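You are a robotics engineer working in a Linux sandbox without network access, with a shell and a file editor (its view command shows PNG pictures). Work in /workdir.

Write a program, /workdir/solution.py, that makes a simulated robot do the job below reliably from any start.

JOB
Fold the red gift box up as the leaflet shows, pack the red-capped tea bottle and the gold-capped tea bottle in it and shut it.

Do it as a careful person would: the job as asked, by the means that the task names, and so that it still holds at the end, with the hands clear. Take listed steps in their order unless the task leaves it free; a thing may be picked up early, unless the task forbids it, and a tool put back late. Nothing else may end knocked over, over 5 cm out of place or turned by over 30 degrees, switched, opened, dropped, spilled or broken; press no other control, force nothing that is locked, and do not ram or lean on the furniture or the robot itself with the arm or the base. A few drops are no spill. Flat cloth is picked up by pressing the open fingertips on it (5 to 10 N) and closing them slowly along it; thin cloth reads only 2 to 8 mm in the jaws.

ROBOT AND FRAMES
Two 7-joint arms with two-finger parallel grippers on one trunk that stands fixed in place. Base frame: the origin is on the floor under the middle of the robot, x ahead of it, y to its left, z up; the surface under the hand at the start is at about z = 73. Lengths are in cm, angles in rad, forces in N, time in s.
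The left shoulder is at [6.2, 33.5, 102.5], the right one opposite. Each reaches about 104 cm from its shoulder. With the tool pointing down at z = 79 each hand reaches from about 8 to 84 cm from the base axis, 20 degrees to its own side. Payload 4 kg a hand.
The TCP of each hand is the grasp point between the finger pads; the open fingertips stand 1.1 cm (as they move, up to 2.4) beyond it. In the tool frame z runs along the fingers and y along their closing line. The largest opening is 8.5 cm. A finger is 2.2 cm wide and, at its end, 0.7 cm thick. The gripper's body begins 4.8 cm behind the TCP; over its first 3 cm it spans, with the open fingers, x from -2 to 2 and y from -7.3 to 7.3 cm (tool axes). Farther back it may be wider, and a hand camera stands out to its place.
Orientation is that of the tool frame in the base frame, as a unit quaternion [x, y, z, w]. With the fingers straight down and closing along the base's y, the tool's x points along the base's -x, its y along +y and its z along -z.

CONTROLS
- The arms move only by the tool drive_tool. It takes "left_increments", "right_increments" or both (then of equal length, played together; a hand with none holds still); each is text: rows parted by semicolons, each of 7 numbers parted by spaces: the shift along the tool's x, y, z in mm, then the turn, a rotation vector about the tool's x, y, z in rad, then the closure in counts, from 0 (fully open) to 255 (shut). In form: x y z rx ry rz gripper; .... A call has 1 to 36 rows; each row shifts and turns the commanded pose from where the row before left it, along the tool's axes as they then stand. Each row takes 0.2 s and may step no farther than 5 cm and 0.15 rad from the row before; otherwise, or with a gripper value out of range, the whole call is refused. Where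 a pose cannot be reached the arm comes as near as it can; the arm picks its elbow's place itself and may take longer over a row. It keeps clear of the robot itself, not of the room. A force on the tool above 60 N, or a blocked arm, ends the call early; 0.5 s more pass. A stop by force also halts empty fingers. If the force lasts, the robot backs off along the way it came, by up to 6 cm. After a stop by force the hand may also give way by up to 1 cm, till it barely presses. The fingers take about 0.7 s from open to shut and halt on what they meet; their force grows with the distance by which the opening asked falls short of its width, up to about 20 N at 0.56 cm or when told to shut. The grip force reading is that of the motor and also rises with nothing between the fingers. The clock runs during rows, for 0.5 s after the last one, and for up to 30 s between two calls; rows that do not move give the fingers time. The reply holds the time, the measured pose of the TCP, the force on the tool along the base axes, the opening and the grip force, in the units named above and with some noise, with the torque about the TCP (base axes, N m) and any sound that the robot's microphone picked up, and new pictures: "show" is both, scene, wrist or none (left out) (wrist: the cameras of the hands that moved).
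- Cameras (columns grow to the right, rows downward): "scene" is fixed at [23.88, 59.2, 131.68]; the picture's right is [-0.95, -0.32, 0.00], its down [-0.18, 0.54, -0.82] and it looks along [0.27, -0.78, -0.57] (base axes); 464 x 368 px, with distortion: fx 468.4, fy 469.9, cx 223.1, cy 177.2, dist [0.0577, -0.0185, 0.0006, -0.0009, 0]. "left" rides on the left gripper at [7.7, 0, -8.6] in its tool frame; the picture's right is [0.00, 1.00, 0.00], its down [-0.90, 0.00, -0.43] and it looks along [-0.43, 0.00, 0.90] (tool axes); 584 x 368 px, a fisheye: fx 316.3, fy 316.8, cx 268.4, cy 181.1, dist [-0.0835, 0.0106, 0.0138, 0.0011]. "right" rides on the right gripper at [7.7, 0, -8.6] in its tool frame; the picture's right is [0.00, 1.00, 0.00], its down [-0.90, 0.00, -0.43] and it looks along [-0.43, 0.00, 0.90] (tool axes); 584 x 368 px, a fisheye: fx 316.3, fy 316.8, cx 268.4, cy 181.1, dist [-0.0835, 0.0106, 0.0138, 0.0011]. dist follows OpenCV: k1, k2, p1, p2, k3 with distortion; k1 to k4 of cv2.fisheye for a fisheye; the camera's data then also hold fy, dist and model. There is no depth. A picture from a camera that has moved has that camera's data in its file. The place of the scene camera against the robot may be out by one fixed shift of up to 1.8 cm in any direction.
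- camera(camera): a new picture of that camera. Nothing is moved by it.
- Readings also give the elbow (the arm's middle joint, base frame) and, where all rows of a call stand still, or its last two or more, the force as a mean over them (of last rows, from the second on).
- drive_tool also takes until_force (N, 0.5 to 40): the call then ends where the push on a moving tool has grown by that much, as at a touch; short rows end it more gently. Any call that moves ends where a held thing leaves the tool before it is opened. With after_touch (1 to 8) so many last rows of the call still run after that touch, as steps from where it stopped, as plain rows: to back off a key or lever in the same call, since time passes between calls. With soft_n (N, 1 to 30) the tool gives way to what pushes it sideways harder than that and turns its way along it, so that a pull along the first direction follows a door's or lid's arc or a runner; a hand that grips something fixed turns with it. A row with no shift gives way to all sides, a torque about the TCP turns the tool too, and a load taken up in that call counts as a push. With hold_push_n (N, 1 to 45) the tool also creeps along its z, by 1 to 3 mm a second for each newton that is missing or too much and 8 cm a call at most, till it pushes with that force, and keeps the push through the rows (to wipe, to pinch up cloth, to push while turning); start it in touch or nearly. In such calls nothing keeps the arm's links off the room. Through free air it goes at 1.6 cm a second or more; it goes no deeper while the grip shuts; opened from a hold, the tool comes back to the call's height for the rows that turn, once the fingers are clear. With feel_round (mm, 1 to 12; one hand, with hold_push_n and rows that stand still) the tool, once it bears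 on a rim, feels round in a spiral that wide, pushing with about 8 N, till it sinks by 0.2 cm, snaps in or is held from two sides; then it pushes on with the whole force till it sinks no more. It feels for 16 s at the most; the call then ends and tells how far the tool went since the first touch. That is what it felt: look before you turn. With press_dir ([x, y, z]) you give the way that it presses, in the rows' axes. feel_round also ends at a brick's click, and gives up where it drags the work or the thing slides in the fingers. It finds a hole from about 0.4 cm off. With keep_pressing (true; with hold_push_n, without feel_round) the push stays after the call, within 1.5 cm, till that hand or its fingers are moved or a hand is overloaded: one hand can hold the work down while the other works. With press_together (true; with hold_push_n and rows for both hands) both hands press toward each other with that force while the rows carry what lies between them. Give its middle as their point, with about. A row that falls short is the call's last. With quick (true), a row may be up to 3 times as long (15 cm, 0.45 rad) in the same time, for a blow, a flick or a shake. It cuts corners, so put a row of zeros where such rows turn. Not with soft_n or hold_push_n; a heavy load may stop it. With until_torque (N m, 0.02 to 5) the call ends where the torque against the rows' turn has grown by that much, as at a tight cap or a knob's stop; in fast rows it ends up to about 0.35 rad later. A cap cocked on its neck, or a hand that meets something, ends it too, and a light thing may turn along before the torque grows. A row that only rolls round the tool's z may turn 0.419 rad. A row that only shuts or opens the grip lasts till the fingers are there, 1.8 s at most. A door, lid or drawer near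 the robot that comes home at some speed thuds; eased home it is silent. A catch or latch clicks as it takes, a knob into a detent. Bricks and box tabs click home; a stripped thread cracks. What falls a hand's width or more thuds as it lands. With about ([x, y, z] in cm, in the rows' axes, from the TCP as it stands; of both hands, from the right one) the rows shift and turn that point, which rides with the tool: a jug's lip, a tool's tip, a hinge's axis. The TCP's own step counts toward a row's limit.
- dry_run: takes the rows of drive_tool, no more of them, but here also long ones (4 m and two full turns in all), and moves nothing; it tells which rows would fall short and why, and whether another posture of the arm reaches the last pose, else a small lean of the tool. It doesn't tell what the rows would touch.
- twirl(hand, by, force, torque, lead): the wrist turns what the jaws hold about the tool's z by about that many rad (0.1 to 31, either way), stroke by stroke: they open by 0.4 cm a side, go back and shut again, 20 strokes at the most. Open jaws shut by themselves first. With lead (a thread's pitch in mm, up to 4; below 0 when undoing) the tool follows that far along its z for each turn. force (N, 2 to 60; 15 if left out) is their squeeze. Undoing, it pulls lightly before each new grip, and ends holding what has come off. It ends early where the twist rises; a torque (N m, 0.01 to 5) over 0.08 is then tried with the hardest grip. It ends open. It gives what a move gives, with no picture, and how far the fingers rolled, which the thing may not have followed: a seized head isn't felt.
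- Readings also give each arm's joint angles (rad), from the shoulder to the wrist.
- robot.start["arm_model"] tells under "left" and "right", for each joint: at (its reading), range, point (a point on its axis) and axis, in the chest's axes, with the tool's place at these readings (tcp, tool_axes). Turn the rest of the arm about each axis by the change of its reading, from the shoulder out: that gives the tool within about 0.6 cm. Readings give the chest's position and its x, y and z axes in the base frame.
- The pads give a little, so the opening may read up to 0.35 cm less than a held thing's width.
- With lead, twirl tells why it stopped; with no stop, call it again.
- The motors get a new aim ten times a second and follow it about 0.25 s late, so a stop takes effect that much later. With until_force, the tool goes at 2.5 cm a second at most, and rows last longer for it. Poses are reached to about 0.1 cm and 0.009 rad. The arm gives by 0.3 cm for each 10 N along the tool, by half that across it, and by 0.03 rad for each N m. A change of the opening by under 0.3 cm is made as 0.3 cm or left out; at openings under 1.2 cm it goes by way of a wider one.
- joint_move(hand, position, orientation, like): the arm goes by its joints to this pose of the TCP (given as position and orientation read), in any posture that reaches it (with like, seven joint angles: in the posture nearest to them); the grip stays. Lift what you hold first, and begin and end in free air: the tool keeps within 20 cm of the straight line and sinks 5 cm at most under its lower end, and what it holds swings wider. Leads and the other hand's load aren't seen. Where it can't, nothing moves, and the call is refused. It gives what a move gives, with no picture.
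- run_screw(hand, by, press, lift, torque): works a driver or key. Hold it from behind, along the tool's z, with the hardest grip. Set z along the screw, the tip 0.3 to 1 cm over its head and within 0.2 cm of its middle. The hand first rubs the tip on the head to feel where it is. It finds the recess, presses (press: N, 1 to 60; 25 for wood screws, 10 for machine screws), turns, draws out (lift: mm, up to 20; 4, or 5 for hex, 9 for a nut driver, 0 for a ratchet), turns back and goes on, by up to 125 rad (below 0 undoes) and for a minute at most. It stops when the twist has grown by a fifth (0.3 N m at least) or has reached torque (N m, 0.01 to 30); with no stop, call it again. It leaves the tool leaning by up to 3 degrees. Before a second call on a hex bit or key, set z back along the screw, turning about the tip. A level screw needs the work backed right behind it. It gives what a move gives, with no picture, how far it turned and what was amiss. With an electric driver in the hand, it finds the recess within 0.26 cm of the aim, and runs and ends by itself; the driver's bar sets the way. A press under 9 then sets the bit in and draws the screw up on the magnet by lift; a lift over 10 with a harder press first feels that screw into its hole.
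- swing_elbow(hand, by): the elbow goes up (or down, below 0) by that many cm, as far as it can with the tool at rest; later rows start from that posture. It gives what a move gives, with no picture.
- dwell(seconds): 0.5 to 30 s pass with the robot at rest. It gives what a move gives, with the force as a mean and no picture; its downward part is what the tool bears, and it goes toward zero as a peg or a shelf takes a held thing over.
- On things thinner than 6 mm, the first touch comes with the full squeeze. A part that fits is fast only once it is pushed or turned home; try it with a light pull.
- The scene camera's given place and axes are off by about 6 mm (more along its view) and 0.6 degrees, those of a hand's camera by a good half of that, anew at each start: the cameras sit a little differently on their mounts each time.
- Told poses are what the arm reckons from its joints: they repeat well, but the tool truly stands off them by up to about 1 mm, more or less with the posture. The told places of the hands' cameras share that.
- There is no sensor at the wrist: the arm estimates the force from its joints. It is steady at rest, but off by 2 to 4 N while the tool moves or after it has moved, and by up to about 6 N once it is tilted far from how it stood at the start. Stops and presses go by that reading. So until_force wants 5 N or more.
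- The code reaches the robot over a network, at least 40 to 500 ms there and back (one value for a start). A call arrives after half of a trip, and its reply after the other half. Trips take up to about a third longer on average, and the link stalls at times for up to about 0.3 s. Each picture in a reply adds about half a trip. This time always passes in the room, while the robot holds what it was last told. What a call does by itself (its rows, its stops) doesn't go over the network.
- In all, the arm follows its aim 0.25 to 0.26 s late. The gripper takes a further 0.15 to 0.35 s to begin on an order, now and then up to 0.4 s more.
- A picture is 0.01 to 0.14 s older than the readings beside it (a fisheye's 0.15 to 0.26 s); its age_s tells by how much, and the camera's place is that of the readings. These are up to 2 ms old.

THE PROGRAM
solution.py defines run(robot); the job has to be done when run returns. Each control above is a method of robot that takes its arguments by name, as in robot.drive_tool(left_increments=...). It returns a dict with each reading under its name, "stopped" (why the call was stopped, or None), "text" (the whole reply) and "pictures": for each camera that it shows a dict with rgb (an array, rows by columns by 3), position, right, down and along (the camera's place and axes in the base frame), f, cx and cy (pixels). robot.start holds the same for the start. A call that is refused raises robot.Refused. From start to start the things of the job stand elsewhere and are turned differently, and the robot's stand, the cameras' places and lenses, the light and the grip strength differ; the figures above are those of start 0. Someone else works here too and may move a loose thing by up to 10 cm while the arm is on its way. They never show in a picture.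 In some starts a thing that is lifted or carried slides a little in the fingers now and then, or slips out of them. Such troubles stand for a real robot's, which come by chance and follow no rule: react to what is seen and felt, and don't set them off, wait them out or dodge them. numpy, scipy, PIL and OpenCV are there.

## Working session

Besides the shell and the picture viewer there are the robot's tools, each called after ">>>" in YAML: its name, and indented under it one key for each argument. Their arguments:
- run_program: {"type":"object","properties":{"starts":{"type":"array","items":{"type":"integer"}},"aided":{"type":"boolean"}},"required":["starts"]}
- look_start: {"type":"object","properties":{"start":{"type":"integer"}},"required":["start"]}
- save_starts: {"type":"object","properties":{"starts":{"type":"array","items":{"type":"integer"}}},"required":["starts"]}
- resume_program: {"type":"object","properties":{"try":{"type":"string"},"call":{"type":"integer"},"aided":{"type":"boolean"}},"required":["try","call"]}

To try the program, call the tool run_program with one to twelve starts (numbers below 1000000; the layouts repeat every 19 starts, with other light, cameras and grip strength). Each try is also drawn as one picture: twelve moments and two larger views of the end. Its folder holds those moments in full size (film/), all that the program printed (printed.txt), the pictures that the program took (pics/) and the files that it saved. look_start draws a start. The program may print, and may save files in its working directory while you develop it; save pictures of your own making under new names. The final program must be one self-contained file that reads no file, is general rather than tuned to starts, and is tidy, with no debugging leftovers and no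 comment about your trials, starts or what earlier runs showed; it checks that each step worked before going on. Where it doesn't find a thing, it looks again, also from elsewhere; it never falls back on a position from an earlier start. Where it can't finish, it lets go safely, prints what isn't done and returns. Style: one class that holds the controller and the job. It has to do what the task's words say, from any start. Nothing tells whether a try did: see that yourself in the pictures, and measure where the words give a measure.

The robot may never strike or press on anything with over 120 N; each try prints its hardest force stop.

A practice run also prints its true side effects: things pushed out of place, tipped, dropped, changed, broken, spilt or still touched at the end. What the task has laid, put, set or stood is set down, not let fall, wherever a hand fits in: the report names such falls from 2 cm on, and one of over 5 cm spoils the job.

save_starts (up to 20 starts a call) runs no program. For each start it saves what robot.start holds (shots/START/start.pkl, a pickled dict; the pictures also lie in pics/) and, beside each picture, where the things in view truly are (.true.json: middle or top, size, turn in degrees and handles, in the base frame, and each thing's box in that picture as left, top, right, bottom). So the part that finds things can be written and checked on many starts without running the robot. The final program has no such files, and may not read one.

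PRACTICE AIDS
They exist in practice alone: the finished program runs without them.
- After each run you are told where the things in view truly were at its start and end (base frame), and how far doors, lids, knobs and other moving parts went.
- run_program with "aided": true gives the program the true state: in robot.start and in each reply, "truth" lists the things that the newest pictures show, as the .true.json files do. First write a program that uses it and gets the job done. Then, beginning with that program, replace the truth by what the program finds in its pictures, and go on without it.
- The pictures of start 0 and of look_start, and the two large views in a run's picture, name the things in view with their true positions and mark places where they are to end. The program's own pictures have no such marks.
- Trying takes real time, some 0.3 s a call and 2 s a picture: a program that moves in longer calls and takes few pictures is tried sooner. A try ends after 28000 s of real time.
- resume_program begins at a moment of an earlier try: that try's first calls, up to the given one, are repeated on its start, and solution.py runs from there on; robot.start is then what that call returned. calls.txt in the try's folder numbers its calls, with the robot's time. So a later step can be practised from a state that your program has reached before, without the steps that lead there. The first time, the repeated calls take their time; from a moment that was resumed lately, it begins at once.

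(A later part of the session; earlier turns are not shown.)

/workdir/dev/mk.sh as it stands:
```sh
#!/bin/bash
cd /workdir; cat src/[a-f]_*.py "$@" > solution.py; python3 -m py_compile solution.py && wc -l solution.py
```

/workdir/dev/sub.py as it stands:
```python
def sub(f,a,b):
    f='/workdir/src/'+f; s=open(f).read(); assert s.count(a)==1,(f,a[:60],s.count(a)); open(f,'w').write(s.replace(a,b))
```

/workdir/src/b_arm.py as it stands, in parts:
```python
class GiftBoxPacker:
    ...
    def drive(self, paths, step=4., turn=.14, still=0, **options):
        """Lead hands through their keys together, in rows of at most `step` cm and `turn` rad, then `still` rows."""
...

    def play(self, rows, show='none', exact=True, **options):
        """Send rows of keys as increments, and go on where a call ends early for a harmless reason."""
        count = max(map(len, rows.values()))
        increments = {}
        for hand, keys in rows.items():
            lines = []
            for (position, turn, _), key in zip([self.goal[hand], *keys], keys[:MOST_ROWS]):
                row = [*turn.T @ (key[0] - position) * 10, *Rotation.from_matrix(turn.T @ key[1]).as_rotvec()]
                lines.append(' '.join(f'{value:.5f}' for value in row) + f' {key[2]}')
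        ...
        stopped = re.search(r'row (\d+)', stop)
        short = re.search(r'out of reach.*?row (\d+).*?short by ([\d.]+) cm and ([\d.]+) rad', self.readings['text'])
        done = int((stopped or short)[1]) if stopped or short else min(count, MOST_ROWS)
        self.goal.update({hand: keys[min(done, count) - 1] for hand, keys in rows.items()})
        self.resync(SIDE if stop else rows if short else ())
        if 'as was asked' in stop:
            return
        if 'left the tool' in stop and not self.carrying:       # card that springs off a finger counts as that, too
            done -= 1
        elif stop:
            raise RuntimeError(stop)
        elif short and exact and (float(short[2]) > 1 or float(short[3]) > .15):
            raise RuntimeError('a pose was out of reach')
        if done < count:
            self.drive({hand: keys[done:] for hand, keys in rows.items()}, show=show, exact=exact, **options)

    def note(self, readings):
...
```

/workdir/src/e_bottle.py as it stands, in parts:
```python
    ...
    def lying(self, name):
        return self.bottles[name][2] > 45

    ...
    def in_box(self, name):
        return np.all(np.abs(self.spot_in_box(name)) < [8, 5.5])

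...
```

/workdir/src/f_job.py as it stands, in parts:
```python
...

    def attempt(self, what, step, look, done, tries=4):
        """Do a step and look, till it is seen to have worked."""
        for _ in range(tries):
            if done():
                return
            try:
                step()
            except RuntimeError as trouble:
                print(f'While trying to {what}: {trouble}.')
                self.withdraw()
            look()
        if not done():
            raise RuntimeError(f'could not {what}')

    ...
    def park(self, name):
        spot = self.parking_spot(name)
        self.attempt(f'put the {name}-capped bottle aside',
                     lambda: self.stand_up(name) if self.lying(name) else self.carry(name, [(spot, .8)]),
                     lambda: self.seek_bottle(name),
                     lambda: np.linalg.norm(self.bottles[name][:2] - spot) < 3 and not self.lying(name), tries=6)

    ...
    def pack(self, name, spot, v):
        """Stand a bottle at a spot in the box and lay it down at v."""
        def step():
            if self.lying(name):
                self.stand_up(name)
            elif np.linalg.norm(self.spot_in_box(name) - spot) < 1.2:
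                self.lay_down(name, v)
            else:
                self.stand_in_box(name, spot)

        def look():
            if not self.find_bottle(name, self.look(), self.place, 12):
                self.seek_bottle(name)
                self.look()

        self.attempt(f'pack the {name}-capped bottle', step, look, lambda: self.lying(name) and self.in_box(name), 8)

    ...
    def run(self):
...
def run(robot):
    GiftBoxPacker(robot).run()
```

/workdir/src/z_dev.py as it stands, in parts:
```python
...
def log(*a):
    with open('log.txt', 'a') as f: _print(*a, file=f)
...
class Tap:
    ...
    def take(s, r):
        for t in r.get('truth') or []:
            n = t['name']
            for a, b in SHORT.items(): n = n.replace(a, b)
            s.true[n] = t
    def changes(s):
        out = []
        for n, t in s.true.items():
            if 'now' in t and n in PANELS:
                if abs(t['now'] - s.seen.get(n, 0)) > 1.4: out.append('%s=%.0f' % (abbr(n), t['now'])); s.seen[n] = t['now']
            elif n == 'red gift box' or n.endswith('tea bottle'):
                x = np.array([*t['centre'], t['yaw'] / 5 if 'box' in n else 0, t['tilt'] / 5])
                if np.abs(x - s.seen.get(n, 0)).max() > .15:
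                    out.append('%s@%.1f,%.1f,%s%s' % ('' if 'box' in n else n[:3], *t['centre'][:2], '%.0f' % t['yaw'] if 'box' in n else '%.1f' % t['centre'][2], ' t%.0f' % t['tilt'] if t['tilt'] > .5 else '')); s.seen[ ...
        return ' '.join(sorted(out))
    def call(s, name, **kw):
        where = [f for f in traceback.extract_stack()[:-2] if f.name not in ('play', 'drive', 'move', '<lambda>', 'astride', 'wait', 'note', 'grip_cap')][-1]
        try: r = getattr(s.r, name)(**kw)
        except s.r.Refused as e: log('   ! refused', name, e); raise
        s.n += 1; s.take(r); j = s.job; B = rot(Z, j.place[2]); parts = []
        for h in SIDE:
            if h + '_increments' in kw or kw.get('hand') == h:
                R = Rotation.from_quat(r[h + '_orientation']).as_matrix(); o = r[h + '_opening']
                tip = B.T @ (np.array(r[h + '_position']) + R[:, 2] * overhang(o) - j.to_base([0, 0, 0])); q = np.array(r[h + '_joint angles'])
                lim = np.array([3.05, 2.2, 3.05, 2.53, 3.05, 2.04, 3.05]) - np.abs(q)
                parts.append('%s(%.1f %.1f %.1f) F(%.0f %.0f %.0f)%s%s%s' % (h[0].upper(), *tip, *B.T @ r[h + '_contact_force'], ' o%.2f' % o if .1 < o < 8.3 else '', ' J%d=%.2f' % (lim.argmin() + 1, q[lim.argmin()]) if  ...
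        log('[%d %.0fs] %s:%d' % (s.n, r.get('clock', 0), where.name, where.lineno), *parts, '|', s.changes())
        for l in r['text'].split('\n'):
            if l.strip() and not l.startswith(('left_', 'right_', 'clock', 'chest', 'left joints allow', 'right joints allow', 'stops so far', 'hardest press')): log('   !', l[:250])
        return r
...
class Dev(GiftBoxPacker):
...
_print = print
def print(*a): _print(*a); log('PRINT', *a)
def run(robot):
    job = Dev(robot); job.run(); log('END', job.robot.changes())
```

```bash
cd /workdir; python3 - <<'E'
import sys; sys.path.insert(0,'dev')
from sub import sub
sub('b_arm.py',"def play(self, rows, show='none', exact=True, **options):","def play(self, rows, show='none', exact=True, patience=6, **options):")
sub('b_arm.py',"""            done -= 1
""","""            done, patience = done - 1, patience - 1
""")
sub('b_arm.py',"""        if done < count:
            self.drive({hand: keys[done:] for hand, keys in rows.items()}, show=show, exact=exact, **options)
""","""        if done < count and patience:
            rest = {hand: keys[done:] for hand, keys in rows.items()}
            self.drive(rest, show=show, exact=exact, patience=patience, **options)
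""")
sub('f_job.py',"def attempt(self, what, step, look, done, tries=4):","def attempt(self, what, step, look, done, tries=7):")
sub('f_job.py',"and not self.lying(name), tries=6)","and not self.lying(name))")
sub('f_job.py',"lambda: self.lying(name) and self.in_box(name), 8)","lambda: self.lying(name) and self.in_box(name), 9)")
sub('z_dev.py',"""    job = Dev(robot); job.run(); log('END', job.robot.changes())""","""    job = Dev(robot)
    try: job.run()
    except Exception as e: log(traceback.format_exc()); _print('CRASH', repr(e)[:150])
    log('END', job.robot.changes())""")
sub('z_dev.py',"""        return ' '.join(sorted(out))""","""        return ' '.join(sorted(out))""")
sub('z_dev.py',"r.get('clock', 0), where.name","r.get('clock', s.clock), where.name")
sub('z_dev.py',"s.n += 1; s.take(r); j = s.job;","s.n += 1; s.take(r); s.clock = r.get('clock', getattr(s, 'clock', 0)); j = s.job;")
E
sed -n '/def drive/,/def note/p' src/b_arm.py | head -60; dev/mk.sh src/z_dev.py; python3 -c "
for s in (310,330,354,374,396,416,436,104,451,457,479,502): print(s,s%19,end='; ')"
```

```text
    def drive(self, paths, step=4., turn=.14, still=0, **options):
        """Lead hands through their keys together, in rows of at most `step` cm and `turn` rad, then `still` rows."""
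        rows = {hand: [self.goal[hand]] for hand in paths}
        for i in range(max(map(len, paths.values()))):
            legs = {hand: (rows[hand][-1], keys[min(i, len(keys) - 1)]) for hand, keys in paths.items()}
            count = 1
            for hand, (start, end) in legs.items():
                turns = Rotation.from_matrix([between(hand, start, end, share)[1] for share in np.linspace(0, 1, 9)])
                sweep = 8 * (turns[:-1].inv() * turns[1:]).magnitude().max()
                count = max(count, int(np.ceil(max(np.linalg.norm(end[0] - start[0]) / step, sweep / turn) - 1e-6)))
            for hand, (start, end) in legs.items():
                rows[hand] += [between(hand, start, end, j / count) for j in range(1, count + 1)]
        self.play({hand: keys[1:] + keys[-1:] * still for hand, keys in rows.items()}, **options)

    def play(self, rows, show='none', exact=True, patience=6, **options):
        """Send rows of keys as increments, and go on where a call ends early for a harmless reason."""
        count = max(map(len, rows.values()))
        increments = {}
        for hand, keys in rows.items():
            lines = []
            for (position, turn, _), key in zip([self.goal[hand], *keys], keys[:MOST_ROWS]):
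                row = [*turn.T @ (key[0] - position) * 10, *Rotation.from_matrix(turn.T @ key[1]).as_rotvec()]
                lines.append(' '.join(f'{value:.5f}' for value in row) + f' {key[2]}')
            increments[hand + '_increments'] = '; '.join(lines)
        try:
            self.note(self.robot.drive_tool(show=show if count <= MOST_ROWS else 'none', **increments, **options))
        except self.robot.Refused as refusal:
            raise RuntimeError(f'a move was refused ({refusal})') from refusal
        stop = self.readings['stopped'] or ''
        stopped = re.search(r'row (\d+)', stop)
        short = re.search(r'out of reach.*?row (\d+).*?short by ([\d.]+) cm and ([\d.]+) rad', self.readings['text'])
        done = int((stopped or short)[1]) if stopped or short else min(count, MOST_ROWS)
        self.goal.update({hand: keys[min(done, count) - 1] for hand, keys in rows.items()})
        self.resync(SIDE if stop else rows if short else ())
        if 'as was asked' in stop:
            return
        if 'left the tool' in stop and not self.carrying:       # card that springs off a finger counts as that, too
            done, patience = done - 1, patience - 1
        elif stop:
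            raise RuntimeError(stop)
        elif short and exact and (float(short[2]) > 1 or float(short[3]) > .15):
            raise RuntimeError('a pose was out of reach')
        if done < count and patience:
            rest = {hand: keys[done:] for hand, keys in rows.items()}
            self.drive(rest, show=show, exact=exact, patience=patience, **options)

    def note(self, readings):
1307 solution.py
310 6; 330 7; 354 12; 374 13; 396 16; 416 17; 436 18; 104 9; 451 14; 457 1; 479 4; 502 8; 
```

>>> run_program:
  starts: [310,330,354,374,396,416,436,104,451,457,479,502]
  aided: true

```text
start 310: the program ran to its end; ended at 1233 s after 424 calls; force stops 0; side effects: none; picture: runs/060_start310/film.png
truly, at the start (base frame, cm): red gift box middle [38.4, -10.1, 73.1], turned -91.0 degrees; red-capped tea bottle middle [50.7, 30.4, 80.3], turned -56.0 degrees; red gift box inside top [38.8, -10.1, 73.3], turned -91.0 degrees; gold-capped tea bottle middle [49.0, -41.9, 80.3], turned 115.0 degrees; gold bottle cap middle [49.0, -41.9, 87.2], turned 115.0 degrees; red bottle cap middle [50.7, 30.4, 87.2], turned -56.0 degrees; red gift box right back ear middle [48.1, -22.7, 73.1], turned to 0.0 degrees (shut 90.0, open 0.0); red gift box left back ear middle [48.6, 2.0, 73.1], turned to 0.0 degrees (shut 90.0, open 0.0); red gift box left wall top middle [38.8, 6.6, 73.1], turned to 0.0 degrees (shut 90.0, open 0.0); red gift box left inner wall middle [38.9, 10.2, 73.1], turned to 0.0 degrees (shut 90.0, open 0.0); red gift box left outer wall middle [38.7, 2.9, 73.1], turned to 0.0 degrees (shut 90.0, open 0.0); red gift box right wall top middle [38.0, -26.8, 73.1], turned to 0.0 degrees (shut 90.0, open 0.0); red gift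 box right outer wall middle [38.1, -23.1, 73.1], turned to 0.0 degrees (shut 90.0, open 0.0); red gift box right inner wall middle [38.0, -30.4, 73.1], turned to 0.0 degrees (shut 90.0, open 0.0); red gift box right lid wing middle [58.2, -21.6, 73.1], turned to 0.0 degrees (shut 90.0, open 0.0); red gift box left lid wing middle [58.8, 0.4, 73.1], turned to 0.0 degrees (shut 90.0, open 0.0)
truly, at the end (base frame, cm): red gift box left wall top middle [50.7, 8.9, 79.9], turned to 79.7 degrees (shut 90.0, open 0.0); red gift box right wall top middle [50.7, -9.8, 79.9], turned to 85.8 degrees (shut 90.0, open 0.0); red gift box left lid wing middle [50.7, 7.9, 77.1], turned to 94.7 degrees (shut 90.0, open 0.0); red gift box left outer wall middle [50.7, 9.2, 76.5], turned to 89.7 degrees (shut 90.0, open 0.0); red gift box left inner wall middle [50.7, 8.5, 76.7], turned to 99.6 degrees (shut 90.0, open 0.0); red gift box right lid wing middle [50.7, -8.8, 77.1], turned to 93.0 degrees (shut 90.0, open 0.0); red gift box right outer wall middle [50.7, -10.1, 76.5], turned to 89.6 degrees (shut 90.0, open 0.0); red gift box right inner wall middle [50.7, -9.4, 76.6], turned to 93.6 degrees (shut 90.0, open 0.0); red gift box lid middle [50.8, -0.4, 79.6], turned to 90.9 degrees (shut 90.0, open 0.0); red gift box front wall middle [44.0, -0.4, 76.5], turned to 89.2 degrees (shut 90.0, open 0.0); red gift box back wall middle [57.4, -0.4, 76.5], turned to 91.1 degrees (shut 90.0, open 0.0); gift box leaflet middle [84.1, -10.0, 86.3], turned -90.0 degrees
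truly, parts that move: red gift box right back ear turns from 90 (shut) to 0 (open) degrees: 0 at the start, -0.7 to 149.8 on the way, 89.6 at the end; red gift box left back ear turns from 90 (shut) to 0 (open) degrees: 0 at the start, -0.7 to 151.8 on the way, 89.6 at the end; red gift box left wall top turns from 90 (shut) to 0 (open) degrees: 0 at the start, 0 to 80.9 on the way, 79.7 at the end; red gift box left inner wall turns from 90 (shut) to 0 (open) degrees: 0 at the start, 0 to 154.7 on the way, 99.6 at the end; red gift box left outer wall turns from 90 (shut) to 0 (open) degrees: 0 at the start, -0.1 to 90.5 on the way, 89.7 at the end; red gift box right wall top turns from 90 (shut) to 0 (open) degrees: 0 at the start, 0 to 87.3 on the way, 85.8 at the end; red gift box right outer wall turns from 90 (shut) to 0 (open) degrees: 0 at the start, 0 to 90.5 on the way, 89.6 at the end; red gift box right inner wall turns from 90 (shut) to 0 (open) degrees: 0 at the start, 0 to 154.7 on the way, 93.6 at the end
The box is folded up, packed with both bottles and shut.

start 330: the program ran to its end; ended at 1135 s after 427 calls; force stops 0; side effects: none; picture: runs/060_start330/film.png
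truly, at the start (base frame, cm): red gift box middle [44.2, 6.7, 73.1], turned -89.0 degrees; red-capped tea bottle middle [60.7, 25.6, 80.3], turned 123.0 degrees; red gift box inside top [44.6, 6.7, 73.3], turned -89.0 degrees; gold-capped tea bottle middle [71.3, -30.5, 80.3], turned 16.0 degrees; red bottle cap middle [60.7, 25.6, 87.2], turned 123.0 degrees; red gift box left back ear middle [53.9, 19.2, 73.1], turned to 0.0 degrees (shut 90.0, open 0.0); red gift box left outer wall middle [43.9, 19.7, 73.1], turned to 0.0 degrees (shut 90.0, open 0.0); red gift box left wall top middle [43.8, 23.3, 73.1], turned to 0.0 degrees (shut 90.0, open 0.0); red gift box left inner wall middle [43.7, 27.0, 73.1], turned to 0.0 degrees (shut 90.0, open 0.0); red gift box left lid wing middle [64.0, 18.2, 73.1], turned to 0.0 degrees (shut 90.0, open 0.0); red gift box back wall middle [54.3, 6.9, 73.1], turned to -0.0 degrees (shut 90.0, open 0.0); red gift box left front ear middle [34.0, 18.7, 73.1], turned to -0.0 degrees (shut 90.0, open 0.0); red gift box right wall top middle [44.7, -10.0, 73.1], turned to 0.0 degrees (shut 90.0, open 0.0); red gift box right inner wall middle [44.7, -13.6, 73.1], turned to 0.0 degrees (shut 90.0, open 0.0); red gift box right outer wall middle [44.6, -6.3, 73.1], turned to 0.0 degrees (shut 90.0, open 0.0); red gift box lid middle [64.2, 7.2, 73.1], turned to -0.0 degrees (shut 90.0, open 0.0)
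truly, at the end (base frame, cm): red gift box left wall top middle [51.0, 8.3, 79.9], turned to 79.9 degrees (shut 90.0, open 0.0); red gift box right wall top middle [51.2, -10.4, 79.9], turned to 88.6 degrees (shut 90.0, open 0.0); red gift box left lid wing middle [51.0, 7.3, 77.1], turned to 93.0 degrees (shut 90.0, open 0.0); red gift box left outer wall middle [51.0, 8.6, 76.5], turned to 89.7 degrees (shut 90.0, open 0.0); red gift box left inner wall middle [51.0, 7.9, 76.7], turned to 99.4 degrees (shut 90.0, open 0.0); red gift box right lid wing middle [51.1, -9.4, 77.1], turned to 92.6 degrees (shut 90.0, open 0.0); red gift box right outer wall middle [51.2, -10.7, 76.5], turned to 89.6 degrees (shut 90.0, open 0.0); red gift box right inner wall middle [51.2, -10.0, 76.6], turned to 90.8 degrees (shut 90.0, open 0.0); red gift box lid middle [51.1, -1.0, 79.6], turned to 90.9 degrees (shut 90.0, open 0.0); red gift box front wall middle [44.4, -1.1, 76.5], turned to 89.2 degrees (shut 90.0, open 0.0); red gift box back wall middle [57.7, -1.0, 76.5], turned to 91.1 degrees (shut 90.0, open 0.0)
truly, parts that move: red gift box left back ear turns from 90 (shut) to 0 (open) degrees: 0 at the start, 0 to 151.2 on the way, 89.6 at the end; red gift box left outer wall turns from 90 (shut) to 0 (open) degrees: 0 at the start, 0 to 90.5 on the way, 89.7 at the end; red gift box left wall top turns from 90 (shut) to 0 (open) degrees: 0 at the start, 0 to 81.2 on the way, 79.9 at the end; red gift box left inner wall turns from 90 (shut) to 0 (open) degrees: 0 at the start, 0 to 154.2 on the way, 99.4 at the end; red gift box left lid wing turns from 90 (shut) to 0 (open) degrees: 0 at the start, 0 to 158.3 on the way, 93 at the end; red gift box back wall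 turns from 90 (shut) to 0 (open) degrees: -0 at the start, -0 to 134.1 on the way, 91.1 at the end; red gift box left front ear turns from 90 (shut) to 0 (open) degrees: -0 at the start, -0 to 151 on the way, 89.6 at the end; red gift box right wall top turns from 90 (shut) to 0 (open) degrees: 0 at the start, 0 to 90.2 on the way, 88.6 at the end
The box is folded up, packed with both bottles and shut.

start 354: the program ran to its end; ended at 1129 s after 439 calls; force stops 0; side effects: none; picture: runs/060_start354/film.png
truly, at the start (base frame, cm): red gift box middle [41.5, 5.2, 73.1], turned -87.0 degrees; red-capped tea bottle middle [52.2, 29.7, 80.3], turned 90.0 degrees; red gift box inside top [41.9, 5.2, 73.3], turned -87.0 degrees; gold-capped tea bottle middle [59.8, -26.5, 80.3], turned 177.0 degrees; red bottle cap middle [52.2, 29.7, 87.2], turned 90.0 degrees; yellow lane tag middle [45.5, -72.7, 75.7], turned -90.0 degrees; red gift box left back ear middle [50.8, 17.9, 73.1], turned to 0.0 degrees (shut 90.0, open 0.0); red gift box left outer wall middle [40.9, 18.1, 73.1], turned to 0.0 degrees (shut 90.0, open 0.0); red gift box left wall top middle [40.7, 21.8, 73.1], turned to 0.0 degrees (shut 90.0, open 0.0); red gift box left lid wing middle [61.0, 17.1, 73.1], turned to 0.0 degrees (shut 90.0, open 0.0); red gift box left inner wall middle [40.5, 25.4, 73.1], turned to 0.0 degrees (shut 90.0, open 0.0); tag rack middle [45.5, -81.5, 73.9], turned -90.0 degrees; red gift box back wall middle [51.5, 5.6, 73.1], turned to -0.0 degrees (shut 90.0, open 0.0); red gift box lid middle [61.4, 6.1, 73.1], turned to -0.0 degrees (shut 90.0, open 0.0); red gift box left front ear middle [31.0, 17.0, 73.1], turned to -0.0 degrees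 (shut 90.0, open 0.0); red gift box front wall middle [31.5, 4.7, 73.1], turned to 0.0 degrees (shut 90.0, open 0.0)
truly, at the end (base frame, cm): red gift box left wall top middle [51.2, 9.6, 79.9], turned to 86.7 degrees (shut 90.0, open 0.0); red gift box right wall top middle [50.7, -9.0, 79.9], turned to 89.3 degrees (shut 90.0, open 0.0); red gift box left lid wing middle [51.1, 8.7, 77.1], turned to 92.7 degrees (shut 90.0, open 0.0); red gift box left outer wall middle [51.2, 10.0, 76.5], turned to 89.6 degrees (shut 90.0, open 0.0); red gift box left inner wall middle [51.2, 9.2, 76.6], turned to 92.7 degrees (shut 90.0, open 0.0); red gift box right lid wing middle [50.7, -8.1, 77.1], turned to 92.8 degrees (shut 90.0, open 0.0); red gift box right outer wall middle [50.7, -9.3, 76.5], turned to 89.6 degrees (shut 90.0, open 0.0); red gift box right inner wall middle [50.8, -8.6, 76.6], turned to 90.1 degrees (shut 90.0, open 0.0); red gift box lid middle [51.0, 0.3, 79.6], turned to 90.9 degrees (shut 90.0, open 0.0); red gift box front wall middle [44.2, 0.5, 76.5], turned to 89.2 degrees (shut 90.0, open 0.0); red gift box back wall middle [57.6, 0.2, 76.5], turned to 91.1 degrees (shut 90.0, open 0.0)
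truly, parts that move: red gift box left back ear turns from 90 (shut) to 0 (open) degrees: 0 at the start, -0.2 to 148.8 on the way, 89.6 at the end; red gift box left outer wall turns from 90 (shut) to 0 (open) degrees: 0 at the start, 0 to 90.5 on the way, 89.6 at the end; red gift box left wall top turns from 90 (shut) to 0 (open) degrees: 0 at the start, 0 to 87.9 on the way, 86.7 at the end; red gift box left lid wing turns from 90 (shut) to 0 (open) degrees: 0 at the start, 0 to 158.1 on the way, 92.7 at the end; red gift box left inner wall turns from 90 (shut) to 0 (open) degrees: 0 at the start, 0 to 154.6 on the way, 92.7 at the end; red gift box back wall turns from 90 (shut) to 0 (open) degrees: -0 at the start, -0 to 134.3 on the way, 91.1 at the end; red gift box lid turns from 90 (shut) to 0 (open) degrees: -0 at the start, -105.7 to 90.9 on the way, 90.9 at the end; red gift box left front ear turns from 90 (shut) to 0 (open) degrees: -0 at the start, -0 to 150.1 on the way, 89.6 at the end
The box is folded up, packed with both bottles and shut.

start 374: the program ran to its end; ended at 1040 s after 416 calls; force stops 0; side effects: none; picture: runs/060_start374/film.png
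truly, at the start (base frame, cm): red gift box middle [51.6, -1.8, 73.1], turned -124.0 degrees; red-capped tea bottle middle [73.8, 23.2, 80.3], turned -74.0 degrees; red gift box inside top [51.9, -2.0, 73.3], turned -124.0 degrees; gold-capped tea bottle middle [68.3, -30.6, 80.3], turned 96.0 degrees; red bottle cap middle [73.8, 23.2, 87.2], turned -74.0 degrees; red gift box left front ear middle [50.2, 14.0, 73.1], turned to -0.0 degrees (shut 90.0, open 0.0); red gift box left inner wall middle [62.9, 15.1, 73.1], turned to 0.0 degrees (shut 90.0, open 0.0); red gift box left wall top middle [60.9, 12.1, 73.1], turned to 0.0 degrees (shut 90.0, open 0.0); yellow lane tag middle [55.5, -77.7, 75.7], turned -90.0 degrees; red gift box left outer wall middle [58.8, 9.0, 73.1], turned to 0.0 degrees (shut 90.0, open 0.0); red gift box front wall middle [43.3, 3.8, 73.1], turned to 0.0 degrees (shut 90.0, open 0.0); tag rack middle [55.5, -86.5, 73.9], turned -90.0 degrees; red gift box left back ear middle [66.7, 3.0, 73.1], turned to 0.0 degrees (shut 90.0, open 0.0); red tasting sign middle [47.0, 57.0, 77.4], turned -90.0 degrees; ice tube middle [56.0, 56.5, 76.3], turned -90.0 degrees; red gift box right front ear middle [36.5, -6.5, 73.1], turned to -0.0 degrees (shut 90.0, open 0.0)
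truly, at the end (base frame, cm): red gift box left wall top middle [51.2, 8.7, 79.9], turned to 83.2 degrees (shut 90.0, open 0.0); red gift box right wall top middle [50.8, -10.0, 79.9], turned to 82.0 degrees (shut 90.0, open 0.0); red gift box left lid wing middle [51.2, 7.7, 77.1], turned to 93.3 degrees (shut 90.0, open 0.0); red gift box left outer wall middle [51.2, 9.0, 76.5], turned to 89.6 degrees (shut 90.0, open 0.0); red gift box left inner wall middle [51.2, 8.3, 76.6], turned to 96.1 degrees (shut 90.0, open 0.0); red gift box right lid wing middle [50.8, -9.0, 77.1], turned to 93.7 degrees (shut 90.0, open 0.0); red gift box right outer wall middle [50.8, -10.3, 76.5], turned to 89.6 degrees (shut 90.0, open 0.0); red gift box right inner wall middle [50.8, -9.6, 76.6], turned to 97.3 degrees (shut 90.0, open 0.0); red gift box lid middle [51.0, -0.7, 79.6], turned to 90.9 degrees (shut 90.0, open 0.0); red gift box front wall middle [44.2, -0.5, 76.5], turned to 89.3 degrees (shut 90.0, open 0.0); red gift box back wall middle [57.6, -0.8, 76.5], turned to 91.1 degrees (shut 90.0, open 0.0)
truly, parts that move: red gift box left front ear turns from 90 (shut) to 0 (open) degrees: -0 at the start, -0 to 151.6 on the way, 89.6 at the end; red gift box left inner wall turns from 90 (shut) to 0 (open) degrees: 0 at the start, 0 to 154.7 on the way, 96.1 at the end; red gift box left wall top turns from 90 (shut) to 0 (open) degrees: 0 at the start, 0 to 84.5 on the way, 83.2 at the end; red gift box left outer wall turns from 90 (shut) to 0 (open) degrees: 0 at the start, 0 to 90.5 on the way, 89.6 at the end; red gift box front wall turns from 90 (shut) to 0 (open) degrees: 0 at the start, 0 to 133 on the way, 89.3 at the end; red gift box left back ear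 turns from 90 (shut) to 0 (open) degrees: 0 at the start, -0.7 to 151.8 on the way, 89.6 at the end; red gift box right front ear turns from 90 (shut) to 0 (open) degrees: -0 at the start, -0 to 148 on the way, 89.6 at the end; red gift box right back ear turns from 90 (shut) to 0 (open) degrees: 0 at the start, -0.8 to 150 on the way, 89.6 at the end
The box is folded up, packed with both bottles and shut.

start 396: the program ran to its end; ended at 1086 s after 417 calls; force stops 0; side effects: none; picture: runs/060_start396/film.png
truly, at the start (base frame, cm): red gift box middle [40.5, -5.6, 73.1], turned -78.0 degrees; red-capped tea bottle middle [35.8, 27.6, 80.3], turned 14.0 degrees; red gift box inside top [40.9, -5.5, 73.3], turned -78.0 degrees; gold-capped tea bottle middle [52.8, -43.7, 80.3], turned 90.0 degrees; gold bottle cap middle [52.8, -43.7, 87.2], turned 90.0 degrees; red bottle cap middle [35.8, 27.6, 87.2], turned 14.0 degrees; red gift box right inner wall middle [44.7, -25.5, 73.1], turned to 0.0 degrees (shut 90.0, open 0.0); red gift box right wall top middle [43.9, -22.0, 73.1], turned to 0.0 degrees (shut 90.0, open 0.0); red gift box left back ear middle [47.7, 8.5, 73.1], turned to 0.0 degrees (shut 90.0, open 0.0); red gift box left lid wing middle [57.9, 9.3, 73.1], turned to 0.0 degrees (shut 90.0, open 0.0); red gift box right outer wall middle [43.2, -18.3, 73.1], turned to 0.0 degrees (shut 90.0, open 0.0); red gift box left inner wall middle [36.4, 14.3, 73.1], turned to 0.0 degrees (shut 90.0, open 0.0); red gift box left wall top middle [37.1, 10.7, 73.1], turned to 0.0 degrees (shut 90.0, open 0.0); red gift box right back ear middle [52.8, -15.7, 73.1], turned to 0.0 degrees (shut 90.0, open 0.0); red gift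 box left outer wall middle [37.9, 7.1, 73.1], turned to 0.0 degrees (shut 90.0, open 0.0); red gift box right front ear middle [33.3, -19.7, 73.1], turned to -0.0 degrees (shut 90.0, open 0.0)
truly, at the end (base frame, cm): red gift box left wall top middle [51.2, 8.7, 79.9], turned to 79.9 degrees (shut 90.0, open 0.0); red gift box right wall top middle [50.9, -10.0, 79.9], turned to 85.0 degrees (shut 90.0, open 0.0); red gift box left lid wing middle [51.2, 7.7, 77.1], turned to 93.1 degrees (shut 90.0, open 0.0); red gift box left outer wall middle [51.2, 9.0, 76.5], turned to 89.7 degrees (shut 90.0, open 0.0); red gift box left inner wall middle [51.2, 8.3, 76.7], turned to 99.4 degrees (shut 90.0, open 0.0); red gift box right lid wing middle [50.9, -9.0, 77.1], turned to 92.5 degrees (shut 90.0, open 0.0); red gift box right outer wall middle [50.9, -10.3, 76.5], turned to 89.6 degrees (shut 90.0, open 0.0); red gift box right inner wall middle [50.9, -9.6, 76.6], turned to 94.4 degrees (shut 90.0, open 0.0); red gift box lid middle [51.1, -0.7, 79.6], turned to 90.9 degrees (shut 90.0, open 0.0); red gift box front wall middle [44.3, -0.5, 76.5], turned to 89.2 degrees (shut 90.0, open 0.0); red gift box back wall middle [57.7, -0.8, 76.5], turned to 91.1 degrees (shut 90.0, open 0.0); gift box leaflet middle [84.3, -6.4, 86.3], turned -89.0 degrees
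truly, parts that move: red gift box right inner wall turns from 90 (shut) to 0 (open) degrees: 0 at the start, 0 to 154.6 on the way, 94.4 at the end; red gift box right wall top turns from 90 (shut) to 0 (open) degrees: 0 at the start, 0 to 86.5 on the way, 85 at the end; red gift box left back ear turns from 90 (shut) to 0 (open) degrees: 0 at the start, -0.7 to 152.4 on the way, 89.6 at the end; red gift box left lid wing turns from 90 (shut) to 0 (open) degrees: 0 at the start, 0 to 159.8 on the way, 93.1 at the end; red gift box right outer wall turns from 90 (shut) to 0 (open) degrees: 0 at the start, 0 to 90.5 on the way, 89.6 at the end; red gift box left inner wall turns from 90 (shut) to 0 (open) degrees: 0 at the start, 0 to 154.6 on the way, 99.4 at the end; red gift box left wall top turns from 90 (shut) to 0 (open) degrees: 0 at the start, 0 to 81.1 on the way, 79.9 at the end; red gift box right back ear turns from 90 (shut) to 0 (open) degrees: 0 at the start, -0.7 to 149.7 on the way, 89.6 at the end
The box is folded up, packed with both bottles and shut.

start 416: the program ran to its end; ended at 1091 s after 431 calls; force stops 0; side effects: none; picture: runs/060_start416/film.png
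truly, at the start (base frame, cm): red gift box middle [42.8, -6.0, 73.1], turned -62.0 degrees; red-capped tea bottle middle [42.8, 32.6, 80.3], turned -109.0 degrees; red gift box inside top [43.2, -5.8, 73.3], turned -62.0 degrees; gold-capped tea bottle middle [54.8, -36.3, 80.3], turned 125.0 degrees; gold bottle cap middle [54.8, -36.3, 87.2], turned 125.0 degrees; red bottle cap middle [42.8, 32.6, 87.2], turned -109.0 degrees; red gift box right inner wall middle [52.4, -23.9, 73.1], turned to 0.0 degrees (shut 90.0, open 0.0); red gift box left lid wing middle [55.3, 13.2, 73.1], turned to 0.0 degrees (shut 90.0, open 0.0); red gift box right wall top middle [50.7, -20.7, 73.1], turned to 0.0 degrees (shut 90.0, open 0.0); red gift box left back ear middle [45.8, 9.5, 73.1], turned to 0.0 degrees (shut 90.0, open 0.0); red gift box right outer wall middle [49.0, -17.5, 73.1], turned to 0.0 degrees (shut 90.0, open 0.0); red gift box lid middle [60.4, 3.4, 73.1], turned to -0.0 degrees (shut 90.0, open 0.0); red gift box right back ear middle [57.4, -12.2, 73.1], turned to 0.0 degrees (shut 90.0, open 0.0); red gift box right front ear middle [39.9, -21.6, 73.1], turned to -0.0 degrees (shut 90.0, open 0.0); red gift box back wall middle [51.7, -1.3, 73.1], turned to -0.0 degrees (shut 90.0, open 0.0); red gift box tuck flap middle [68.8, 7.9, 73.1], turned to -0.0 degrees (shut 90.0, open 0.0)
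truly, at the end (base frame, cm): red gift box left wall top middle [51.3, 8.7, 79.9], turned to 81.4 degrees (shut 90.0, open 0.0); red gift box right wall top middle [50.9, -10.0, 79.9], turned to 84.5 degrees (shut 90.0, open 0.0); red gift box left lid wing middle [51.2, 7.9, 77.1], turned to 89.8 degrees (shut 90.0, open 0.0); red gift box left outer wall middle [51.3, 9.0, 76.5], turned to 89.7 degrees (shut 90.0, open 0.0); red gift box left inner wall middle [51.3, 8.3, 76.7], turned to 98.0 degrees (shut 90.0, open 0.0); red gift box right lid wing middle [50.9, -9.0, 77.1], turned to 93.1 degrees (shut 90.0, open 0.0); red gift box right outer wall middle [50.9, -10.3, 76.5], turned to 89.6 degrees (shut 90.0, open 0.0); red gift box right inner wall middle [50.9, -9.6, 76.6], turned to 94.8 degrees (shut 90.0, open 0.0); red gift box lid middle [51.1, -0.6, 79.6], turned to 90.9 degrees (shut 90.0, open 0.0); red gift box front wall middle [44.4, -0.5, 76.5], turned to 89.2 degrees (shut 90.0, open 0.0); red gift box back wall middle [57.7, -0.7, 76.5], turned to 91.1 degrees (shut 90.0, open 0.0)
truly, parts that move: red gift box right inner wall turns from 90 (shut) to 0 (open) degrees: 0 at the start, 0 to 154.7 on the way, 94.8 at the end; red gift box left lid wing turns from 90 (shut) to 0 (open) degrees: 0 at the start, 0 to 158.9 on the way, 89.8 at the end; red gift box right wall top turns from 90 (shut) to 0 (open) degrees: 0 at the start, 0 to 86 on the way, 84.5 at the end; red gift box left back ear turns from 90 (shut) to 0 (open) degrees: 0 at the start, -0.2 to 151.2 on the way, 89.6 at the end; red gift box right outer wall turns from 90 (shut) to 0 (open) degrees: 0 at the start, 0 to 90.4 on the way, 89.6 at the end; red gift box lid turns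 from 90 (shut) to 0 (open) degrees: -0 at the start, -106.5 to 90.9 on the way, 90.9 at the end; red gift box right back ear turns from 90 (shut) to 0 (open) degrees: 0 at the start, -0.3 to 149.1 on the way, 89.6 at the end; red gift box right front ear turns from 90 (shut) to 0 (open) degrees: -0 at the start, -0 to 148.8 on the way, 89.6 at the end
The box is folded up, packed with both bottles and shut.

start 436: the program ran to its end; ended at 1201 s after 443 calls; force stops 0; side effects: gift tea/cap was dropped, not set down; picture: runs/060_start436/film.png
truly, at the start (base frame, cm): red gift box middle [43.7, 0.8, 73.1], turned -102.0 degrees; red-capped tea bottle middle [46.2, 36.8, 80.3], turned 89.0 degrees; red gift box inside top [44.1, 0.7, 73.3], turned -102.0 degrees; gold-capped tea bottle middle [38.7, -36.0, 80.3], turned 55.0 degrees; red bottle cap middle [46.2, 36.8, 87.2], turned 89.0 degrees; gold bottle cap middle [38.7, -36.0, 87.2], turned 55.0 degrees; red gift box left inner wall middle [47.8, 20.7, 73.1], turned to 0.0 degrees (shut 90.0, open 0.0); red gift box left wall top middle [47.1, 17.1, 73.1], turned to 0.0 degrees (shut 90.0, open 0.0); red gift box left outer wall middle [46.3, 13.5, 73.1], turned to 0.0 degrees (shut 90.0, open 0.0); red gift box left back ear middle [55.9, 10.8, 73.1], turned to 0.0 degrees (shut 90.0, open 0.0); red gift box left front ear middle [36.5, 14.8, 73.1], turned to -0.0 degrees (shut 90.0, open 0.0); red gift box right back ear middle [50.9, -13.3, 73.1], turned to 0.0 degrees (shut 90.0, open 0.0); red gift box right inner wall middle [39.6, -19.1, 73.1], turned to 0.0 degrees (shut 90.0, open 0.0); red gift box right wall top middle [40.3, -15.6, 73.1], turned to 0.0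 degrees (shut 90.0, open 0.0); red gift box left lid wing middle [65.6, 7.5, 73.1], turned to 0.0 degrees (shut 90.0, open 0.0); red gift box right lid wing middle [61.1, -14.1, 73.1], turned to 0.0 degrees (shut 90.0, open 0.0)
truly, at the end (base frame, cm): red gift box left wall top middle [54.0, 7.1, 79.9], turned to 78.9 degrees (shut 90.0, open 0.0); red gift box right wall top middle [49.6, -11.0, 79.8], turned to 91.2 degrees (shut 90.0, open 0.0); red gift box left lid wing middle [53.8, 6.4, 77.1], turned to 89.1 degrees (shut 90.0, open 0.0); red gift box left inner wall middle [53.9, 6.8, 76.7], turned to 100.3 degrees (shut 90.0, open 0.0); red gift box left outer wall middle [54.1, 7.5, 76.5], turned to 89.7 degrees (shut 90.0, open 0.0); red gift box lid middle [51.8, -1.9, 79.6], turned to 90.9 degrees (shut 90.0, open 0.0); red gift box right lid wing middle [49.8, -10.1, 77.1], turned to 91.9 degrees (shut 90.0, open 0.0); red gift box right outer wall middle [49.5, -11.3, 76.5], turned to 89.6 degrees (shut 90.0, open 0.0); red gift box right inner wall middle [49.7, -10.6, 76.5], turned to 88.2 degrees (shut 90.0, open 0.0); red gift box front wall middle [45.3, -0.3, 76.5], turned to 89.2 degrees (shut 90.0, open 0.0); red gift box tuck flap middle [45.6, -0.4, 76.4], turned to 88.8 degrees (shut 90.0, open 0.0); red gift box back wall middle [58.3, -3.5, 76.5], turned to 91.1 degrees (shut 90.0, open 0.0); gift box leaflet middle [88.9, -12.0, 86.3], turned -92.0 degrees
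truly, parts that move: red gift box left inner wall turns from 90 (shut) to 0 (open) degrees: 0 at the start, 0 to 154.7 on the way, 100.3 at the end; red gift box left wall top turns from 90 (shut) to 0 (open) degrees: 0 at the start, 0 to 80.6 on the way, 78.9 at the end; red gift box left outer wall turns from 90 (shut) to 0 (open) degrees: 0 at the start, 0 to 90.5 on the way, 89.7 at the end; red gift box left back ear turns from 90 (shut) to 0 (open) degrees: 0 at the start, -0.3 to 151.5 on the way, 89.6 at the end; red gift box left front ear turns from 90 (shut) to 0 (open) degrees: -0 at the start, -0 to 149.9 on the way, 89.6 at the end; red gift box right back ear turns from 90 (shut) to 0 (open) degrees: 0 at the start, -0.4 to 149.2 on the way, 89.6 at the end; red gift box right inner wall turns from 90 (shut) to 0 (open) degrees: 0 at the start, 0 to 154.6 on the way, 88.2 at the end; red gift box right wall top turns from 90 (shut) to 0 (open) degrees: 0 at the start, 0 to 94 on the way, 91.2 at the end
While trying to shut the lid: something keeps the lid from going down.
The box is folded up, packed with both bottles and shut.

start 104: the program ran to its end; ended at 1174 s after 466 calls; force stops 0; side effects: none; picture: runs/060_start104/film.png
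truly, at the start (base frame, cm): red gift box middle [42.7, 0.8, 73.1], turned -85.0 degrees; red-capped tea bottle middle [49.4, 37.6, 80.3], turned -170.0 degrees; red gift box inside top [43.1, 0.8, 73.3], turned -85.0 degrees; gold-capped tea bottle middle [70.6, -25.3, 80.3], turned -93.0 degrees; red bottle cap middle [49.4, 37.6, 87.2], turned -170.0 degrees; yellow lane tag middle [50.5, -72.7, 75.7], turned -90.0 degrees; tag rack middle [50.5, -81.5, 73.9], turned -90.0 degrees; red gift box left inner wall middle [40.8, 21.0, 73.1], turned to 0.0 degrees (shut 90.0, open 0.0); red gift box left wall top middle [41.2, 17.4, 73.1], turned to 0.0 degrees (shut 90.0, open 0.0); red gift box left back ear middle [51.4, 14.0, 73.1], turned to 0.0 degrees (shut 90.0, open 0.0); red gift box left outer wall middle [41.5, 13.7, 73.1], turned to 0.0 degrees (shut 90.0, open 0.0); red gift box left lid wing middle [61.7, 13.7, 73.1], turned to 0.0 degrees (shut 90.0, open 0.0); red gift box left front ear middle [31.7, 12.1, 73.1], turned to -0.0 degrees (shut 90.0, open 0.0); red gift box back wall middle [52.8, 1.8, 73.1], turned to -0.0 degrees (shut 90.0, open 0.0); red gift box lid middle [62.6, 2.7, 73.1], turned to -0.0 degrees (shut 90.0, open 0.0); red gift box front wall middle [32.8, -0.2, 73.1], turned to 0.0 degrees (shut 90.0, open 0.0)
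truly, at the end (base frame, cm): red gift box left wall top middle [50.8, 7.8, 79.8], turned to 94.2 degrees (shut 90.0, open 0.0); red gift box right wall top middle [50.1, -10.8, 79.9], turned to 87.3 degrees (shut 90.0, open 0.0); red gift box left lid wing middle [50.8, 6.9, 77.1], turned to 92.5 degrees (shut 90.0, open 0.0); red gift box left outer wall middle [50.8, 8.1, 76.5], turned to 89.6 degrees (shut 90.0, open 0.0); red gift box right lid wing middle [50.1, -9.9, 77.1], turned to 92.1 degrees (shut 90.0, open 0.0); red gift box left inner wall middle [50.8, 7.4, 76.5], turned to 85.1 degrees (shut 90.0, open 0.0); red gift box right outer wall middle [50.1, -11.2, 76.5], turned to 89.6 degrees (shut 90.0, open 0.0); red gift box right inner wall middle [50.1, -10.5, 76.6], turned to 92.0 degrees (shut 90.0, open 0.0); red gift box lid middle [50.5, -1.5, 79.6], turned to 90.9 degrees (shut 90.0, open 0.0); red gift box front wall middle [43.7, -1.3, 76.5], turned to 89.2 degrees (shut 90.0, open 0.0); red gift box back wall middle [57.1, -1.8, 76.5], turned to 91.1 degrees (shut 90.0, open 0.0)
truly, parts that move: red gift box left inner wall turns from 90 (shut) to 0 (open) degrees: 0 at the start, 0 to 95.4 on the way, 85.1 at the end; red gift box left wall top turns from 90 (shut) to 0 (open) degrees: 0 at the start, 0 to 153 on the way, 94.2 at the end; red gift box left back ear turns from 90 (shut) to 0 (open) degrees: 0 at the start, -0.1 to 151.2 on the way, 89.6 at the end; red gift box left outer wall turns from 90 (shut) to 0 (open) degrees: 0 at the start, 0 to 90.2 on the way, 89.6 at the end; red gift box left lid wing turns from 90 (shut) to 0 (open) degrees: 0 at the start, 0 to 157.5 on the way, 92.5 at the end; red gift box left front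 ear turns from 90 (shut) to 0 (open) degrees: -0 at the start, -0 to 150.6 on the way, 89.6 at the end; red gift box back wall turns from 90 (shut) to 0 (open) degrees: -0 at the start, -0 to 134.2 on the way, 91.1 at the end; red gift box lid turns from 90 (shut) to 0 (open) degrees: -0 at the start, -106.5 to 90.9 on the way, 90.9 at the end
The box is folded up, packed with both bottles and shut.

start 451: the program ran to its end; ended at 1122 s after 419 calls; force stops 0; side effects: none; picture: runs/060_start451/film.png
truly, at the start (base frame, cm): red gift box middle [49.0, 5.0, 73.1], turned 148.0 degrees; red-capped tea bottle middle [53.8, 32.3, 80.3], turned -15.0 degrees; red gift box inside top [48.8, 4.6, 73.3], turned 148.0 degrees; gold-capped tea bottle middle [36.7, -30.5, 80.3], turned -108.0 degrees; red bottle cap middle [53.8, 32.3, 87.2], turned -15.0 degrees; gold bottle cap middle [36.7, -30.5, 87.2], turned -108.0 degrees; red gift box left lid wing middle [47.6, -17.9, 73.1], turned to 0.0 degrees (shut 90.0, open 0.0); red gift box left back ear middle [54.1, -10.0, 73.1], turned to 0.0 degrees (shut 90.0, open 0.0); red gift box lid middle [38.3, -11.9, 73.1], turned to 0.0 degrees (shut 90.0, open 0.0); red gift box back wall middle [43.6, -3.5, 73.1], turned to -0.0 degrees (shut 90.0, open 0.0); red gift box left outer wall middle [60.0, -2.0, 73.1], turned to 0.0 degrees (shut 90.0, open 0.0); red gift box right front ear middle [44.0, 20.0, 73.1], turned to -0.0 degrees (shut 90.0, open 0.0); red gift box left wall top middle [63.1, -4.0, 73.1], turned to 0.0 degrees (shut 90.0, open 0.0); red gift box left inner wall middle [66.2, -5.9, 73.1], turned to 0.0 degrees (shut 90.0, open 0.0); red gift box tuck flap middle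 [33.2, -19.9, 73.1], turned to -0.0 degrees (shut 90.0, open 0.0); red gift box front wall middle [54.4, 13.4, 73.1], turned to 0.0 degrees (shut 90.0, open 0.0)
truly, at the end (base frame, cm): red gift box left wall top middle [51.2, 9.0, 79.9], turned to 84.7 degrees (shut 90.0, open 0.0); red gift box right wall top middle [51.1, -9.6, 79.8], turned to 90.8 degrees (shut 90.0, open 0.0); red gift box left lid wing middle [51.2, 8.1, 77.1], turned to 92.8 degrees (shut 90.0, open 0.0); red gift box left outer wall middle [51.2, 9.4, 76.5], turned to 89.6 degrees (shut 90.0, open 0.0); red gift box left inner wall middle [51.2, 8.6, 76.6], turned to 94.7 degrees (shut 90.0, open 0.0); red gift box right lid wing middle [51.1, -8.7, 77.1], turned to 93.1 degrees (shut 90.0, open 0.0); red gift box right outer wall middle [51.1, -9.9, 76.5], turned to 89.6 degrees (shut 90.0, open 0.0); red gift box right inner wall middle [51.1, -9.2, 76.5], turned to 88.6 degrees (shut 90.0, open 0.0); red gift box lid middle [51.2, -0.3, 79.6], turned to 90.9 degrees (shut 90.0, open 0.0); red gift box front wall middle [44.4, -0.2, 76.5], turned to 89.2 degrees (shut 90.0, open 0.0); red gift box back wall middle [57.8, -0.4, 76.5], turned to 91.1 degrees (shut 90.0, open 0.0); gift box leaflet middle [84.1, 0.0, 86.3], turned -90.0 degrees
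truly, parts that move: red gift box left lid wing turns from 90 (shut) to 0 (open) degrees: 0 at the start, 0 to 158.7 on the way, 92.8 at the end; red gift box left back ear turns from 90 (shut) to 0 (open) degrees: 0 at the start, -0.7 to 151.2 on the way, 89.6 at the end; red gift box lid turns from 90 (shut) to 0 (open) degrees: 0 at the start, -107.4 to 90.9 on the way, 90.9 at the end; red gift box back wall turns from 90 (shut) to 0 (open) degrees: -0 at the start, -0 to 134.7 on the way, 91.1 at the end; red gift box left outer wall turns from 90 (shut) to 0 (open) degrees: 0 at the start, 0 to 90.5 on the way, 89.6 at the end; red gift box right front ear turns from 90 (shut) to 0 (open) degrees: -0 at the start, -2.5 to 149.2 on the way, 89.6 at the end; red gift box left wall top turns from 90 (shut) to 0 (open) degrees: 0 at the start, 0 to 85.9 on the way, 84.7 at the end; red gift box left inner wall turns from 90 (shut) to 0 (open) degrees: 0 at the start, 0 to 154.7 on the way, 94.7 at the end
The box is folded up, packed with both bottles and shut.

start 457: the program ran to its end; ended at 1102 s after 418 calls; force stops 0; side effects: none; picture: runs/060_start457/film.png
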